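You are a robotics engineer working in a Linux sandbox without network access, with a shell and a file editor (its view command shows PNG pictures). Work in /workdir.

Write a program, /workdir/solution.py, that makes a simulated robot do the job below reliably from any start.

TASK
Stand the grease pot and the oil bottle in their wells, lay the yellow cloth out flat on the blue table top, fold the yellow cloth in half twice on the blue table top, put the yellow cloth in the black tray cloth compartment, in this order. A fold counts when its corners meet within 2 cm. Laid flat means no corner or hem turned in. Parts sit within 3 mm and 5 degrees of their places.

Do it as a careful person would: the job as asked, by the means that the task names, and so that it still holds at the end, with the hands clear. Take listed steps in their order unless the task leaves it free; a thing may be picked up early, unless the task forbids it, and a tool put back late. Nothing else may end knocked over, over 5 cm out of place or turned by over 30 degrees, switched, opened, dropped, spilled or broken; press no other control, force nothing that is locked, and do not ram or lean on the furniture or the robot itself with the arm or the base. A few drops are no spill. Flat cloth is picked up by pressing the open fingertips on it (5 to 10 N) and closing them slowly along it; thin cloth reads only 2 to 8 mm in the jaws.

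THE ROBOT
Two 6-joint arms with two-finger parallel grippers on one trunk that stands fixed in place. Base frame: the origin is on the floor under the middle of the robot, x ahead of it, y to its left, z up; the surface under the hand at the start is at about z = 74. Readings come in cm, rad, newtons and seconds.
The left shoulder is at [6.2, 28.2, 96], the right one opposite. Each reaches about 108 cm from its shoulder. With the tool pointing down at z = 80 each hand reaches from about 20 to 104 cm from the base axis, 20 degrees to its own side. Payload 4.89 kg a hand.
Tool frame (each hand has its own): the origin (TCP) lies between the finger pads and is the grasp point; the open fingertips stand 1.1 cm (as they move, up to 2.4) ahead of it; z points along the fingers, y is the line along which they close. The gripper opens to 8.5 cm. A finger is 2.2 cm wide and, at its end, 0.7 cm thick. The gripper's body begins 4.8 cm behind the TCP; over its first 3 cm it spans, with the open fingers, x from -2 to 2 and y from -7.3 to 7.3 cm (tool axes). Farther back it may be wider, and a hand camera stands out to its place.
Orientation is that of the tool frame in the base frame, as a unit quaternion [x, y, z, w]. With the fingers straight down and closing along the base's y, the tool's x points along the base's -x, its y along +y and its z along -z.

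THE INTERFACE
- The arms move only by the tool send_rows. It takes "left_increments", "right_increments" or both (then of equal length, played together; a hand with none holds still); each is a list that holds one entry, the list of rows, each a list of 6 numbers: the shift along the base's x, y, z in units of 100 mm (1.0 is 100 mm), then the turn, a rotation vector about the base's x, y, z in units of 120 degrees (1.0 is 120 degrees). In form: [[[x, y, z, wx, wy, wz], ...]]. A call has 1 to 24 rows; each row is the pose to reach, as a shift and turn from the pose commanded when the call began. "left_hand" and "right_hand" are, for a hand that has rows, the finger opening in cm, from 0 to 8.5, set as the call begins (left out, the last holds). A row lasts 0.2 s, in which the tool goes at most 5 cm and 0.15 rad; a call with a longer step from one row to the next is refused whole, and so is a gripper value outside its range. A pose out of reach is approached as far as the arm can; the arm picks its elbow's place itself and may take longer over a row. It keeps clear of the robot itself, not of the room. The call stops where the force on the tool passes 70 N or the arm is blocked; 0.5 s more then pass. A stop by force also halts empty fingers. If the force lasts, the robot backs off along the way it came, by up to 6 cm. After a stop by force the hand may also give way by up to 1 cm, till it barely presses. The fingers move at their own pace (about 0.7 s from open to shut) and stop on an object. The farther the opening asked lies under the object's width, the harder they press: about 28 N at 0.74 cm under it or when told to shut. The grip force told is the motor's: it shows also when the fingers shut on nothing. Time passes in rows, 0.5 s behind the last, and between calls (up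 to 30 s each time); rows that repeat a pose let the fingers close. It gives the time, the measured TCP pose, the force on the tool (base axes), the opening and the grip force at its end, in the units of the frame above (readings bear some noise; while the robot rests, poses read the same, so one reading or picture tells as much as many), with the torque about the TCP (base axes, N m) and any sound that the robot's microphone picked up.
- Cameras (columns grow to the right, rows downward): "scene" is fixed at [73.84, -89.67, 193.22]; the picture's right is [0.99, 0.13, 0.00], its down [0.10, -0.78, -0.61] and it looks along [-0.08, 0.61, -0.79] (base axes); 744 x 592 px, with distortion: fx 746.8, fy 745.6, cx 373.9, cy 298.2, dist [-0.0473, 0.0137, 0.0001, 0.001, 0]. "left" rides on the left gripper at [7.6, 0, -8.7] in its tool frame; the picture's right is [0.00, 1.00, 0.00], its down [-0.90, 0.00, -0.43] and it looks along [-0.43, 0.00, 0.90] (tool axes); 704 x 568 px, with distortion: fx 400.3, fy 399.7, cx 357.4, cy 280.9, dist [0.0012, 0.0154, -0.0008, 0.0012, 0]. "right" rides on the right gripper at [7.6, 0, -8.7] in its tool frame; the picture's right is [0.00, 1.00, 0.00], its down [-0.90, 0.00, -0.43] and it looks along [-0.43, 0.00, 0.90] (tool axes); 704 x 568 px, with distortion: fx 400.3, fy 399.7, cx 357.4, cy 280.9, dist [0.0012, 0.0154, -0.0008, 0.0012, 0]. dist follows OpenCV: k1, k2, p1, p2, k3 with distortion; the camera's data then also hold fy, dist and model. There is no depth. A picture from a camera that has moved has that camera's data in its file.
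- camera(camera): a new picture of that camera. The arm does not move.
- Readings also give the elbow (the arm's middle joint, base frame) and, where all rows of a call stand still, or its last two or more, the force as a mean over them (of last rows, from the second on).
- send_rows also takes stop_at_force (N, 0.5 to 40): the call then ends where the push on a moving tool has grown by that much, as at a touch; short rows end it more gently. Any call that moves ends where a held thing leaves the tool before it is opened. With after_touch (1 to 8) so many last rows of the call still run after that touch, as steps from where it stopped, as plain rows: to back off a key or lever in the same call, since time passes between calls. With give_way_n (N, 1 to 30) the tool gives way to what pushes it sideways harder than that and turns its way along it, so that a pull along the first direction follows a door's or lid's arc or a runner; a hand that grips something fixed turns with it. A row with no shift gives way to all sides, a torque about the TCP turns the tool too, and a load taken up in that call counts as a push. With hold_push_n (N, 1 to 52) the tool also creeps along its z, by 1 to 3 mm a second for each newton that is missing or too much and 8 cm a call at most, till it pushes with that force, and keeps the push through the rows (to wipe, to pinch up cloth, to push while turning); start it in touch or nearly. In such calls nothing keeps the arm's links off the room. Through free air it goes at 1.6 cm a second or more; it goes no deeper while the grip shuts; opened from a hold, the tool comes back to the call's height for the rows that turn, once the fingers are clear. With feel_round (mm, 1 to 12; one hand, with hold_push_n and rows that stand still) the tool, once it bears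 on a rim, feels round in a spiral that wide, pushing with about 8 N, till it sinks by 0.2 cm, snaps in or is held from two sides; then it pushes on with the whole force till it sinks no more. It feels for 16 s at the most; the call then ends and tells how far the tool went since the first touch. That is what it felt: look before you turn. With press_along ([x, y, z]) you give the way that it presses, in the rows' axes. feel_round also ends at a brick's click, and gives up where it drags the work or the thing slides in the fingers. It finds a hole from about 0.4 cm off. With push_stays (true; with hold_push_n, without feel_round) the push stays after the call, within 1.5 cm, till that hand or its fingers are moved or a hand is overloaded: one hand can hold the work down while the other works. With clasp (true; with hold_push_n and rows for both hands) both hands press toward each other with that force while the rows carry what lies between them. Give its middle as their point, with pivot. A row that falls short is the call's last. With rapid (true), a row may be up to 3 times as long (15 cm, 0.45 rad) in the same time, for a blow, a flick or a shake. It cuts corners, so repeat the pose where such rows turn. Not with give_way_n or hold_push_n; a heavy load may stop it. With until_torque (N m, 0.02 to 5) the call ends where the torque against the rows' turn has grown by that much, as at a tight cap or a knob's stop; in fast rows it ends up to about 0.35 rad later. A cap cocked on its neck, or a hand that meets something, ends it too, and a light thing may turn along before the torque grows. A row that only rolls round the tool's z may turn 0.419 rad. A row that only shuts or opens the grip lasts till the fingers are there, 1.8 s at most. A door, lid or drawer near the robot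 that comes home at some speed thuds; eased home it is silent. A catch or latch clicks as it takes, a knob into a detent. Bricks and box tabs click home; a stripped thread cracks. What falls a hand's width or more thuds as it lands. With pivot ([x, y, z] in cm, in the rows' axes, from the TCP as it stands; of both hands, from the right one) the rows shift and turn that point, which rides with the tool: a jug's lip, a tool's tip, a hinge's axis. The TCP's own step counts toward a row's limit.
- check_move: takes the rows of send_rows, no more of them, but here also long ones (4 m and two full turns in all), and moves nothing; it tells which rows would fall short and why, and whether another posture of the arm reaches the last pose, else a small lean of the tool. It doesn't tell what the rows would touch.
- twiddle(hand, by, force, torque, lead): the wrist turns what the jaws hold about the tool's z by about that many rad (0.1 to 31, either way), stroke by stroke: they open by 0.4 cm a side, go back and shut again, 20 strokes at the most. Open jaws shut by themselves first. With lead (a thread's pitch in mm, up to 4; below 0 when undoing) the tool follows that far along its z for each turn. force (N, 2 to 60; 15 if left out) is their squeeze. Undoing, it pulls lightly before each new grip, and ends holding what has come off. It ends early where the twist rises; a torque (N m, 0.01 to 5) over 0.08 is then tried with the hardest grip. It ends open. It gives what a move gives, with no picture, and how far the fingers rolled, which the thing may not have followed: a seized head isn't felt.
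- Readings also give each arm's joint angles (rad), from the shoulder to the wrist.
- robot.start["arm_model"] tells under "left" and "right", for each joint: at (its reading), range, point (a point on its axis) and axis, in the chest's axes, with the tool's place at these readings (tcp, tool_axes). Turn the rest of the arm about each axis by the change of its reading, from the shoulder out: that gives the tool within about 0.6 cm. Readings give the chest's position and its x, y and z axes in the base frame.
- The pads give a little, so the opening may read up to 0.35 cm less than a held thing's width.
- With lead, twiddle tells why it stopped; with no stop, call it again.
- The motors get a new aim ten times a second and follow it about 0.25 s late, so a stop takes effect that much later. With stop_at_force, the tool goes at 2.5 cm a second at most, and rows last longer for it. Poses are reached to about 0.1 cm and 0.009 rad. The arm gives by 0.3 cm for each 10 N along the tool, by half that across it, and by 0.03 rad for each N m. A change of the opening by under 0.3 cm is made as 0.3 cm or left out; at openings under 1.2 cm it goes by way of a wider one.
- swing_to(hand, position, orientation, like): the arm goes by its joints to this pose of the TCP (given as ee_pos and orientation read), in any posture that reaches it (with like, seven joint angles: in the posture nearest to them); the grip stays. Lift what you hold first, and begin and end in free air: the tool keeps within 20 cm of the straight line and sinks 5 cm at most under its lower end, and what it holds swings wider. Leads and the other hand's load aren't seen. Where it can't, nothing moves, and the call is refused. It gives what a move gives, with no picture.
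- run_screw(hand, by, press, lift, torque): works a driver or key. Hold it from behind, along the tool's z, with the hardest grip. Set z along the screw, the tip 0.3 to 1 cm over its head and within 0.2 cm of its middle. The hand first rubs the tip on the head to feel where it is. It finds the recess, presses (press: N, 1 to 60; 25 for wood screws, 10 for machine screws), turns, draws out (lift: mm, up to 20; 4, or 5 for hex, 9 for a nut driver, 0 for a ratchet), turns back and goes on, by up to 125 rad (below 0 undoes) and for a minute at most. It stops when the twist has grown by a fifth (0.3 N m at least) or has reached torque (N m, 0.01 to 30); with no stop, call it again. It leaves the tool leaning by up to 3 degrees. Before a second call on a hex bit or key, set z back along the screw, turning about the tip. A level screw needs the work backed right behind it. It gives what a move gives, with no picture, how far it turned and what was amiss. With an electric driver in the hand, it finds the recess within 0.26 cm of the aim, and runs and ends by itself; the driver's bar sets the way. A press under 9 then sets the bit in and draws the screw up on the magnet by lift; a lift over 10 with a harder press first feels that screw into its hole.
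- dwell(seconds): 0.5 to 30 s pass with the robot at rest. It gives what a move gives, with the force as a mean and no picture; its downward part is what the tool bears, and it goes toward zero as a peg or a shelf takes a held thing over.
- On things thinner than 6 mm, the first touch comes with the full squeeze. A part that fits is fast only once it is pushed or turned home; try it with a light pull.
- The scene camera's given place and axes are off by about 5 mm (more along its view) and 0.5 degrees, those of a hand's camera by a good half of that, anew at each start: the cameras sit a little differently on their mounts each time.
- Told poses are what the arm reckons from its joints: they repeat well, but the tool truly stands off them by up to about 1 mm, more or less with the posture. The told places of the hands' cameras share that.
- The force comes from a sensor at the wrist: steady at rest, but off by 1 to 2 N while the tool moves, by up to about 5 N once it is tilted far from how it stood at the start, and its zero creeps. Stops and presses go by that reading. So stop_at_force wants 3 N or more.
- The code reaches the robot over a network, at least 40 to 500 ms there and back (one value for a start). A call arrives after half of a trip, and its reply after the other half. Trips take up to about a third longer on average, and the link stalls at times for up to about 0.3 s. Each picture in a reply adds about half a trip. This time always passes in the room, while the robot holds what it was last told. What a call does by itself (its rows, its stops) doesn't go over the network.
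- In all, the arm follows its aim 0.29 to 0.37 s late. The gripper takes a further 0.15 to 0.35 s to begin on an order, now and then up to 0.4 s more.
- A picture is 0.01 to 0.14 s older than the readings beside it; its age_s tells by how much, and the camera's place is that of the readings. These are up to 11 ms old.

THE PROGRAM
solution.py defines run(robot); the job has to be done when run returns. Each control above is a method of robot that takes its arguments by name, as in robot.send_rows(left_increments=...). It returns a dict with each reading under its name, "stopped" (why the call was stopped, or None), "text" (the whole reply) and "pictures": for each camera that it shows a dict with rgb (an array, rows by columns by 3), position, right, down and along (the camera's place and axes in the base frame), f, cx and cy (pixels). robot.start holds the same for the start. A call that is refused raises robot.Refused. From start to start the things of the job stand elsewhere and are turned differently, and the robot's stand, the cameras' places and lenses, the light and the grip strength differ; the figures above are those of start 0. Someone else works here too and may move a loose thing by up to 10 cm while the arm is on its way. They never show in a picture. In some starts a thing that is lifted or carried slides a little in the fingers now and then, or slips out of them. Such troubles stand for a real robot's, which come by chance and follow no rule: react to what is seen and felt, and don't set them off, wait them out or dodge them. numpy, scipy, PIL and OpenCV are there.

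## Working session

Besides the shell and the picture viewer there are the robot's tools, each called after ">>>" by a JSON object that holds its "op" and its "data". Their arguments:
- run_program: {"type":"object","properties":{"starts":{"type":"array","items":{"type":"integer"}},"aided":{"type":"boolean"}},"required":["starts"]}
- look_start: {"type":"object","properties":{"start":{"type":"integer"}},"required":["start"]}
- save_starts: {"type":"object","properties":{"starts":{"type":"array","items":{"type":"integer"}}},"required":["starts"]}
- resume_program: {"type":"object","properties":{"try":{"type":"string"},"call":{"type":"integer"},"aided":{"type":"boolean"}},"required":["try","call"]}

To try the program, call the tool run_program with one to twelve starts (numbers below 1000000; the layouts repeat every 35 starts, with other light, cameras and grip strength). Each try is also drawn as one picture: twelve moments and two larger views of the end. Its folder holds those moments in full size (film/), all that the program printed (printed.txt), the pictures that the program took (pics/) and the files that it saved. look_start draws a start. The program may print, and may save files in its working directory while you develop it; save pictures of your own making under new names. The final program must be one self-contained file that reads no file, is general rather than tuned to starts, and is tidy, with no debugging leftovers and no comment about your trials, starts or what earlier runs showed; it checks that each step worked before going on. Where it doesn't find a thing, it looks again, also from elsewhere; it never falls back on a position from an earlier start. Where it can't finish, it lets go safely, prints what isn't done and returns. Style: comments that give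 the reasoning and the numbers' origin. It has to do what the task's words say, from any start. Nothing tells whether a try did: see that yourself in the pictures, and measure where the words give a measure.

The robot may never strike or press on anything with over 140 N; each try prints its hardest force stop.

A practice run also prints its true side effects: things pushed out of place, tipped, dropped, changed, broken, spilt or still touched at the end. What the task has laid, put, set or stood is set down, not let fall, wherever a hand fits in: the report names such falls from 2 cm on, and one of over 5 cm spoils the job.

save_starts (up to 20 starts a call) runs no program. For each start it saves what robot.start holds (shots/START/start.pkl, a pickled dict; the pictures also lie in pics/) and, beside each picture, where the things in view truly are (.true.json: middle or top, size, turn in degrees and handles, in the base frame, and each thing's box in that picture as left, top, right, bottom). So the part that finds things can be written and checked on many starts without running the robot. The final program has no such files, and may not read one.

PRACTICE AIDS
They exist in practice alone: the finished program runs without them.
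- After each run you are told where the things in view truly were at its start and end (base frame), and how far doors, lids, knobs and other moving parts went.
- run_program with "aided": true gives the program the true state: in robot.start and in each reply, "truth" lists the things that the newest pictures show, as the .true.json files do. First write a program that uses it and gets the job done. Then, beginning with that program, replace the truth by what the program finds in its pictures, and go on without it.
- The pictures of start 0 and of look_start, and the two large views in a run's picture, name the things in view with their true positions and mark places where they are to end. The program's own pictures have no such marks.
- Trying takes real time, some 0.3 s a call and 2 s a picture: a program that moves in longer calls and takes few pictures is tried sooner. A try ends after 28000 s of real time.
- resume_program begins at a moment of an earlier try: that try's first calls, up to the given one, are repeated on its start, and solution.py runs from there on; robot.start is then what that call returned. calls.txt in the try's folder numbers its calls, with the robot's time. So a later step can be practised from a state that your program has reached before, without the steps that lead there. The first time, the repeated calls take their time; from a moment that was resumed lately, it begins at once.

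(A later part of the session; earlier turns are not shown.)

```bash
cd /workdir; ls -la dev; wc -l dev/*.py; cat build.sh; cat dev/a_core.py
```

```text
total 360
drwxr-xr-x 3 agent agent  4096 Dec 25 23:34 .
drwxr-xr-x 9 agent agent  4096 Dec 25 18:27 ..
-rw-r--r-- 1 agent agent  9677 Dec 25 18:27 a_core.py
-rw-r--r-- 1 agent agent  6716 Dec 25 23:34 b_vision.py
drwxr-xr-x 2 agent agent  4096 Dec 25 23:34 bak052
-rw-r--r-- 1 agent agent 11027 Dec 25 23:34 c_bench.py
-rw-r--r-- 1 agent agent 14657 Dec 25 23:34 d_parts.py
-rw-r--r-- 1 agent agent  4759 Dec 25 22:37 dbg.py
-rw-r--r-- 1 agent agent  1233 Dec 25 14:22 e1.py
-rw-r--r-- 1 agent agent  2426 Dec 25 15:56 e10.py
-rw-r--r-- 1 agent agent  2724 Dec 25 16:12 e11.py
-rw-r--r-- 1 agent agent  3138 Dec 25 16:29 e12.py
-rw-r--r-- 1 agent agent  3170 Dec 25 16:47 e13.py
-rw-r--r-- 1 agent agent  1648 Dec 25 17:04 e14.py
-rw-r--r-- 1 agent agent   631 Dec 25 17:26 e15.py
-rw-r--r-- 1 agent agent  3387 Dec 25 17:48 e16.py
-rw-r--r-- 1 agent agent   668 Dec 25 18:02 e17.py
-rw-r--r-- 1 agent agent  1247 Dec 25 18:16 e18.py
-rw-r--r-- 1 agent agent  4981 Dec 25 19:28 e19.py
-rw-r--r-- 1 agent agent  1250 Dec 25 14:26 e2.py
-rw-r--r-- 1 agent agent   909 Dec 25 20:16 e20.py
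-rw-r--r-- 1 agent agent   676 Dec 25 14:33 e3.py
-rw-r--r-- 1 agent agent  1425 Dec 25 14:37 e4.py
-rw-r--r-- 1 agent agent  1067 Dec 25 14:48 e5.py
-rw-r--r-- 1 agent agent  3010 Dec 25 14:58 e6.py
-rw-r--r-- 1 agent agent  5792 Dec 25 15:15 e7.py
-rw-r--r-- 1 agent agent  2617 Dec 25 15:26 e8.py
-rw-r--r-- 1 agent agent  3662 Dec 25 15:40 e9.py
-rw-r--r-- 1 agent agent 21528 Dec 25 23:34 e_cloth.py
-rw-r--r-- 1 agent agent  3670 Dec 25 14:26 explib.py
-rw-r--r-- 1 agent agent 10902 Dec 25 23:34 f_fold.py
-rw-r--r-- 1 agent agent 17017 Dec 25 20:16 old_e_cloth_029.txt
-rw-r--r-- 1 agent agent 18423 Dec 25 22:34 old_e_cloth_040.txt
-rw-r--r-- 1 agent agent  9575 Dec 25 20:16 old_f_fold_029.txt
-rw-r--r-- 1 agent agent  9618 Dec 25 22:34 old_f_fold_046.txt
-rw-r--r-- 1 agent agent   350 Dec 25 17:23 r1.py
-rw-r--r-- 1 agent agent  1732 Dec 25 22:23 r10.py
-rw-r--r-- 1 agent agent   378 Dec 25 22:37 r11.py
-rw-r--r-- 1 agent agent   298 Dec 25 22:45 r12.py
-rw-r--r-- 1 agent agent  2318 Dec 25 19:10 r2.py
-rw-r--r-- 1 agent agent  1498 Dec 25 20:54 r3.py
-rw-r--r-- 1 agent agent  1930 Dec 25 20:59 r4.py
-rw-r--r-- 1 agent agent  1317 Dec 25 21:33 r5.py
-rw-r--r-- 1 agent agent  1871 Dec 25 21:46 r6.py
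-rw-r--r-- 1 agent agent  1375 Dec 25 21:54 r7.py
-rw-r--r-- 1 agent agent  1699 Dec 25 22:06 r8.py
-rw-r--r-- 1 agent agent  1558 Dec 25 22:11 r9.py
-rw-r--r-- 1 agent agent   954 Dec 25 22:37 t_all.py
-rw-r--r-- 1 agent agent   398 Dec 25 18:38 t_flat.py
-rw-r--r-- 1 agent agent   310 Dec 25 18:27 t_parts.py
-rw-r--r-- 1 agent agent  3627 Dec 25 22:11 x2.py
-rw-r--r-- 1 agent agent 13138 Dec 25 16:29 x_common.py
-rw-r--r-- 1 agent agent  4988 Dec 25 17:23 x_more.py
-rw-r--r-- 1 agent agent  5074 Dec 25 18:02 x_new.py
-rw-r--r-- 1 agent agent  1327 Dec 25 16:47 x_vis.py
   250 dev/a_core.py
   131 dev/b_vision.py
   224 dev/c_bench.py
   291 dev/d_parts.py
    76 dev/dbg.py
    32 dev/e1.py
    38 dev/e10.py
    37 dev/e11.py
    43 dev/e12.py
    47 dev/e13.py
    22 dev/e14.py
    10 dev/e15.py
    53 dev/e16.py
    11 dev/e17.py
    19 dev/e18.py
    65 dev/e19.py
    29 dev/e2.py
    10 dev/e20.py
    15 dev/e3.py
    25 dev/e4.py
    15 dev/e5.py
    49 dev/e6.py
    98 dev/e7.py
    42 dev/e8.py
    59 dev/e9.py
   402 dev/e_cloth.py
    74 dev/explib.py
   202 dev/f_fold.py
     5 dev/r1.py
    20 dev/r10.py
     6 dev/r11.py
     5 dev/r12.py
    35 dev/r2.py
    21 dev/r3.py
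    24 dev/r4.py
    14 dev/r5.py
    24 dev/r6.py
    18 dev/r7.py
    21 dev/r8.py
    23 dev/r9.py
    17 dev/t_all.py
    10 dev/t_flat.py
     8 dev/t_parts.py
    46 dev/x2.py
   212 dev/x_common.py
    62 dev/x_more.py
    63 dev/x_new.py
    19 dev/x_vis.py
  3022 total
#!/bin/bash
# build.sh MAIN : development build
cd /workdir; cat dev/a_core.py dev/b_vision.py dev/c_bench.py dev/d_parts.py $(ls dev/e_cloth.py dev/f_fold.py 2>/dev/null) dev/dbg.py "$@" > solution.py; python3 -m pyflakes solution.py 2>/dev/null | head; python3 -c "compile(open('/workdir/solution.py').read(),'s','exec')"
import itertools
from typing import NamedTuple

import cv2
import numpy as np
from scipy.optimize import least_squares
from scipy.spatial.transform import Rotation

HANDS = ("left", "right")
SIDE = {"left": 1.0, "right": -1.0}
UP = np.array([0.0, 0.0, 1.0])


class Trouble(Exception):
    """A step cannot be finished; the message says why."""


# ---------------------------------------------------------------------------
# Geometry. Lengths are in cm and angles in rad, in the base frame.
# A hand's pose is [x, y, z, yaw, lean x, lean y]: the place of the shut
# fingertips, the turn about the vertical, and the way in which the fingers
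# lean off the vertical, times the angle. At yaw 0 the jaws close along y and
# the hand's camera is on the robot's side of the fingers.
# ---------------------------------------------------------------------------

TIP = 2.45  # shut fingertips ahead of the TCP (robot data; a touch reads the same)
FINGERS_DOWN = np.diag([-1.0, 1.0, -1.0])


def unit(v):
    return np.asarray(v, float) / max(np.linalg.norm(v), 1e-9)


def dist(a, b):
    return float(np.linalg.norm(np.subtract(a, b)))


def heading(v):
    return float(np.arctan2(v[1], v[0]))


def towards(angle):
    return np.array([np.cos(angle), np.sin(angle)])


def left_of(v):
    return np.array([-v[1], v[0]])


def wrap(angle, period=2 * np.pi):
    return (angle + period / 2) % period - period / 2


def pose(xy, z, yaw=0.0, lean=(0.0, 0.0)):
    return np.array([xy[0], xy[1], z, yaw, lean[0], lean[1]], float)


def raised(p, by):
    return p + [0, 0, by, 0, 0, 0]


def axes_of(p):
    """The tool's axes at pose p, as columns."""
    lean = cv2.Rodrigues(np.array([p[5], -p[4], 0.0]))[0]
    return lean @ cv2.Rodrigues(UP * p[3])[0] @ FINGERS_DOWN


def tcp_of(p):
    return p[:3] - TIP * axes_of(p)[:, 2]


def between(a, b, count):
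    """count poses from a (left out) to b."""
    return [a + (b - a) * k / count for k in range(1, count + 1)]


# ---------------------------------------------------------------------------
# The arms' shape, to choose poses that are in reach and clear of each other,
# the table and the wall. The lengths are those of robot.start["arm_model"].
# ---------------------------------------------------------------------------

ARM_FOOT = np.array([6.0, 42.0, 96.0])  # left arm's first axis, at shoulder height
SHOULDER_IN, WRIST_IN = 13.8, 13.3      # offsets out of the arm's plane
UPPER_ARM, FOREARM, WRIST_LINK, WRIST_TO_TCP = 42.5, 39.2, 10.0, 24.2
LONGEST = 80.0     # of 81.7 stretched out; beyond it the elbow has to race
ROLL_LIMIT = 2.9   # the last joint ends at 3.05


class Arm:
    """One arm's posture (elbow up, as it starts) with its hand at pose p."""

    def __init__(self, hand, p):
        side, tool = SIDE[hand], axes_of(p)
        foot = ARM_FOOT * [1, side, 1]
        tcp = p[:3] - TIP * tool[:, 2]
        wrist = tcp - WRIST_TO_TCP * tool[:, 2]
        span = max(dist(wrist[:2], foot[:2]), WRIST_IN + 1)
        self.bearing = heading(wrist - foot) + side * np.arcsin(WRIST_IN / span)
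        ahead = np.append(towards(self.bearing), 0)
        across = np.append(left_of(ahead), 0)
        link = unit(np.cross(tool[:, 2], across))
        inner = wrist - WRIST_LINK * link
        outer = inner + side * WRIST_IN * across
        self.stretch = dist(outer, foot)
        cosine = (UPPER_ARM**2 + self.stretch**2 - FOREARM**2) / (2 * UPPER_ARM * self.stretch)
        rise = np.arctan2(outer[2] - foot[2], (outer - foot) @ ahead) + np.arccos(np.clip(cosine, -1, 1))
        elbow = foot + UPPER_ARM * (np.cos(rise) * ahead + np.sin(rise) * UP)
        inwards = -side * SHOULDER_IN * across
        self.fits = 22 < self.stretch <= LONGEST and abs(p[3] - self.bearing) < ROLL_LIMIT

        def on_tool(x, y, z):
            return tcp + tool @ [x, y, z]

        # Rods (from, to, radius); the joints' housings overhang by about 2 cm.
        self.rods = [
            (foot + inwards, elbow + inwards, 6.5),
            (elbow, outer, 5.0),
            (outer + 2 * side * across, inner, 5.0),
            (inner - 2 * link, wrist, 5.0),
            (wrist - 2 * tool[:, 2], on_tool(0, 0, -10), 4.5),
            (on_tool(0, 0, -11), on_tool(7.6, 0, -9.7), 2.8),  # camera
            (on_tool(0, -5, -6), on_tool(0, 5, -6), 2.3),      # knuckles
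        ]

    def balls(self):
        """The rods as rows of (x, y, z, radius)."""
        rows = []
        for a, b, radius in self.rods:
            along = np.linspace(0, 1, int(dist(a, b) / 4) + 2)[:, None]
            rows.append(np.column_stack([a + along * (b - a), np.full(len(along), radius)]))
        return np.vstack(rows)


def fingers_at(p, gap):
    """The two fingers as rows of (x, y, z, radius); they thicken towards the knuckles."""
    tool = axes_of(p)
    return np.array([[*(p[:3] + tool @ [0, side * (gap / 2 + out), -back]), radius]
                     for side in (-1, 1) for out, back, radius in ((0.1, 1.2, 1.1), (0.3, 3, 1.2), (1.2, 5, 1.7))])


def clearance(left, right):
    """The least gap between the two arms at these poses."""
    a, b = Arm("left", left).balls(), Arm("right", right).balls()
    gaps = np.linalg.norm(a[:, None, :3] - b[None, :, :3], axis=2) - a[:, None, 3] - b[None, :, 3]
    return float(gaps.min())


def within_reach(hand, p, along=None, most=1.0):
    """p, leaning outwards by as little as brings it into reach.

    A lean pulls the wrist back towards the shoulder. With along (a unit
    vector), the fingers lean only along that line.
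    """
    outwards = unit(p[:2] - ARM_FOOT[:2] * [1, SIDE[hand]])
    way = outwards if along is None else along * np.sign(along @ outwards)
    for angle in np.arange(0, most + 0.01, 0.04):
        leaning = p + np.r_[0, 0, 0, 0, angle * way]
        if Arm(hand, leaning).stretch <= LONGEST - 0.5:
            break
    return leaning


# ---------------------------------------------------------------------------
# Moving and feeling
# ---------------------------------------------------------------------------

ROW_TURN = 0.13  # rad in a row, of the 0.15 allowed
OPEN = 8.5


class Body:
    """The robot's controls, in terms of poses."""

    def __init__(self, robot):
        self.robot = robot
        self.readings = robot.start

    def at(self, hand):
        tool = Rotation.from_quat(self.readings[hand + "_orientation"]).as_matrix()
        fingers = tool[:, 2]
        lean = unit(fingers[:2]) * np.arccos(np.clip(-fingers[2], -1, 1))
        upright = cv2.Rodrigues(np.array([-lean[1], lean[0], 0.0]))[0] @ tool
        tip = np.array(self.readings[hand + "_ee_pos"]) + TIP * fingers
        p = pose(tip, tip[2], heading(-upright[:, 0]), lean)
        bearing = Arm(hand, p).bearing
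        p[3] = bearing + wrap(p[3] - bearing)  # the side on which the last joint stands
        return p

    def gap(self, hand):
        return self.readings[hand + "_finger_gap"]

    def squeeze(self, hand):
        return self.readings[hand + "_grasp_force"]

    def force(self, hand):
        return np.array(self.readings[hand + "_contact_force"])

    def send(self, rows, jaws=None, **options):
        for hand, hand_rows in rows.items():
            options[hand + "_increments"] = [hand_rows]
            if jaws and hand in jaws:
                options[hand + "_hand"] = float(np.clip(jaws[hand], 0, OPEN))
        self.readings = self.robot.send_rows(**options)

    def stay(self, hands, rows=1, jaws=None, **options):
        self.send({hand: [[0.0] * 6] * rows for hand in hands}, jaws, **options)

    def set_jaws(self, jaws):
        self.stay(list(jaws), 1, jaws)

    def follow(self, paths, speed=4.5, jaws=None, **options):
        """Takes each hand through its poses (equally many for both), at speed cm a row.

        Tells whether the hands arrived without a stop.
        """
        paths = {hand: np.array([self.at(hand), *poses]) for hand, poses in paths.items()}
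        costs = []
        for path in paths.values():
            steps = np.diff(path, axis=0)
            turns = np.linalg.norm(steps[:, 3:], axis=1)
            shifts = np.linalg.norm(steps[:, :3], axis=1) + TIP * np.linalg.norm(steps[:, 4:], axis=1)
            costs.append(np.maximum(shifts / speed, turns / ROW_TURN))
        marks = np.r_[0, np.cumsum(np.max(costs, axis=0) + 1e-6)]
        count = int(np.ceil(marks[-1]))
        samples = np.linspace(0, marks[-1], count + 1)[1:]
        for part in np.array_split(samples, int(np.ceil(count / 24))):
            rows, goals = {}, {}
            for hand, path in paths.items():
                now = self.at(hand)
                poses = np.column_stack([np.interp(part, marks, column) for column in path.T])
                rows[hand] = [self.row(now, p) for p in poses]
                goals[hand] = poses[-1]
            self.send(rows, jaws, **options)
            short = any(dist(self.at(hand)[:3], goal[:3]) > 1.0 or abs(self.at(hand)[3] - goal[3]) > 0.1
                        for hand, goal in goals.items())
            if self.readings["stopped"] or short:
                return False
        return True

    def move(self, goals, speed=4.5, jaws=None, **options):
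        return self.follow({hand: [p] for hand, p in goals.items()}, speed, jaws, **options)

    @staticmethod
    def row(start, goal):
        """A row of send_rows: its units are 10 cm and 120 degrees."""
        turn = Rotation.from_matrix(axes_of(goal) @ axes_of(start).T).as_rotvec()
        return [*map(float, (tcp_of(goal) - tcp_of(start)) / 10), *map(float, turn / np.radians(120))]

    def picture(self, camera):
        return self.robot.camera(camera=camera)["pictures"][camera]
```

```bash
cd /workdir; cat dev/b_vision.py
```

```text
# ---------------------------------------------------------------------------
# Seeing. All measuring is done with the hands' cameras, in top views: pictures
# redrawn as they fall on a level plane of known height.
# ---------------------------------------------------------------------------

TABLE_Z = 74.0
CAMERA_AT = np.array([7.6, 0.0, -8.7])  # tool frame
SIGHT = unit([-0.21, 0.0, 0.98])        # middle of the picture's part above the fingers


def viewpoint(hand, xy, height, yaw=0.0, slant=(0.0, 0.0)):
    """A pose from which the hand's camera, so high over the table, looks at xy; slant is a lean of the hand."""
    target = np.append(xy, TABLE_Z)
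    outwards = unit(target[:2] - ARM_FOOT[:2] * [1, SIDE[hand]])
    for angle in np.arange(0, 0.9, 0.05):
        p = pose((0, 0), 0, yaw, slant + angle * outwards)
        tool = axes_of(p)
        ray = tool @ SIGHT
        p[:3] = target + ray * height / ray[2] - tool @ CAMERA_AT + TIP * tool[:, 2]
        if Arm(hand, p).stretch <= LONGEST - 1:
            break
    return p


class Shot:
    """A hand camera's picture with its geometry."""

    def __init__(self, picture, hand_pose, gap, mount):
        self.rgb = np.asarray(picture["rgb"], np.uint8)
        self.told_axes = np.array([picture["right"], picture["down"], picture["along"]], float)
        self.told_place = np.array(picture["position"], float)
        self.lens = np.array([[picture["f"], 0, picture["cx"]], [0, picture["fy"], picture["cy"]], [0, 0, 1]])
        self.distortion = np.array(picture["dist"], float)
        self.remount(mount)
        self.free = self.past_fingers(hand_pose, gap)

    def remount(self, mount):
        """Allows for the camera's true seat: a shift and a turn in its own axes."""
        self.place = self.told_place + mount[:3] @ self.told_axes
        self.axes = cv2.Rodrigues(mount[3:])[0] @ self.told_axes

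    def pixels(self, points):
        x, y, depth = np.moveaxis((np.asarray(points) - self.place) @ self.axes.T, -1, 0)
        x, y = (np.clip(v / np.maximum(depth, 1e-3), -3, 3) for v in (x, y))
        k1, k2, p1, p2, k3 = self.distortion
        r2 = x * x + y * y
        swell = 1 + r2 * (k1 + r2 * (k2 + r2 * k3))
        bent = np.stack([x * swell + 2 * p1 * x * y + p2 * (r2 + 2 * x * x),
                         y * swell + 2 * p2 * x * y + p1 * (r2 + 2 * y * y)], axis=-1)
        return bent * self.lens.diagonal()[:2] + self.lens[:2, 2]

    def on_level(self, pixels, z):
        """Where the pixels' rays meet the height z."""
        flat = cv2.undistortPoints(np.asarray(pixels, float).reshape(-1, 1, 2), self.lens, self.distortion)[:, 0]
        rays = np.column_stack([flat, np.ones(len(flat))]) @ self.axes
        return (self.place + rays * ((z - self.place[2]) / rays[:, 2:]))[:, :2]

    def past_fingers(self, hand_pose, gap):
        """The pixels that the hand itself does not cover, from slightly generous boxes round its parts."""
        inner = gap / 2 - 0.3
        parts = [[(x, y, z) for x in (-3.9, 3.9) for y in (-4.5, 4.5) for z in (-6.0, -8)]]
        for side in (-1, 1):
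            parts.append([(x, side * y, z) for x in (-1.4, 1.4) for y in (inner, inner + 1.8) for z in (2.6 - gap / 7, -3)])
            parts.append([(x, side * y, z) for x in (-2.0, 2.0) for y, z in
                          ((inner, -2.4), (inner + 2.2, -2.0), (7.2, -6), (2.0, -6))])
        free = np.ones(self.rgb.shape[:2], np.uint8)
        for corners in parts:
            outline = self.pixels(tcp_of(hand_pose) + np.array(corners) @ axes_of(hand_pose).T)
            cv2.fillConvexPoly(free, cv2.convexHull(outline.astype(np.int32)), 0)
        return free


class TopView:
    """A square of a shot as it falls on the height z; rows run along x, columns along y."""

    def __init__(self, shot, middle, size, z, scale):
        self.shot, self.scale = shot, scale
        self.origin = np.asarray(middle, float) - size / 2
        steps = np.arange(int(size * scale)) / scale
        x, y = np.meshgrid(self.origin[0] + steps, self.origin[1] + steps, indexing="ij")
        where = shot.pixels(np.dstack([x, y, np.full(x.shape, z)])).astype(np.float32)
        smooth = cv2.GaussianBlur(shot.rgb.astype(np.float32) / 255, (0, 0), 0.7)
        self.rgb = cv2.remap(smooth, where, None, cv2.INTER_LINEAR, borderMode=cv2.BORDER_REPLICATE)
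        self.seen = cv2.remap(shot.free, where, None, cv2.INTER_NEAREST) > 0
        self.hue, self.colour, self.light = cv2.split(cv2.cvtColor(self.rgb, cv2.COLOR_RGB2HSV))
        self.x, self.y = x, y

    def hued(self, low, high, colour, light=0.12):
        """The places whose hue lies from low to high degrees, at this saturation or more."""
        return self.seen & ((self.hue - low) % 360 < high - low) & (self.colour > colour) & (self.light > light)

    def yellow(self):
        """The cloth's colour, which pales where the picture is over-exposed."""
        return self.hued(33, 68, 0.33, 0.15) | self.hued(42, 80, 0.13, 0.85)

    def within(self, low, high):
        return (self.x > low[0]) & (self.x < high[0]) & (self.y > low[1]) & (self.y < high[1])

    def patches(self, mask, least, join=0.0):
        """The patches of mask of at least this area, largest first; gaps narrower than join are bridged."""
        mask = mask.astype(np.uint8)
        if join:
            mask = cv2.morphologyEx(mask, cv2.MORPH_CLOSE, disc(join / 2 * self.scale))
        hidden = cv2.dilate((~self.seen).astype(np.uint8), disc(2), borderValue=1)
        found = [Patch(self.origin + c[:, 0, ::-1] / self.scale, not hidden[c[:, 0, 1], c[:, 0, 0]].any())
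                 for c in cv2.findContours(mask, cv2.RETR_EXTERNAL, cv2.CHAIN_APPROX_NONE)[0]
                 if cv2.contourArea(c) >= least * self.scale**2]
        return sorted(found, key=lambda patch: -patch.area)


def disc(radius):
    return cv2.getStructuringElement(cv2.MORPH_ELLIPSE, (2 * int(radius) + 1,) * 2)


class Patch:
    """An outline on the level of a top view; whole tells that none of it is out of sight."""

    def __init__(self, outline, whole=True):
        self.outline, self.whole = np.asarray(outline, float), whole
        self.points = self.outline.astype(np.float32)
        moments = cv2.moments(self.points)
        self.area = moments["m00"]
        self.middle = np.array([moments["m10"], moments["m01"]]) / max(self.area, 1e-9)
        self.box = cv2.boxPoints(cv2.minAreaRect(self.points)).astype(float)
        self.width, self.length = sorted(dist(self.box[1], corner) for corner in self.box[[0, 2]])

    def depth_of(self, xy):
        """How far inside the outline xy lies."""
        return cv2.pointPolygonTest(self.points, (float(xy[0]), float(xy[1])), True)
```

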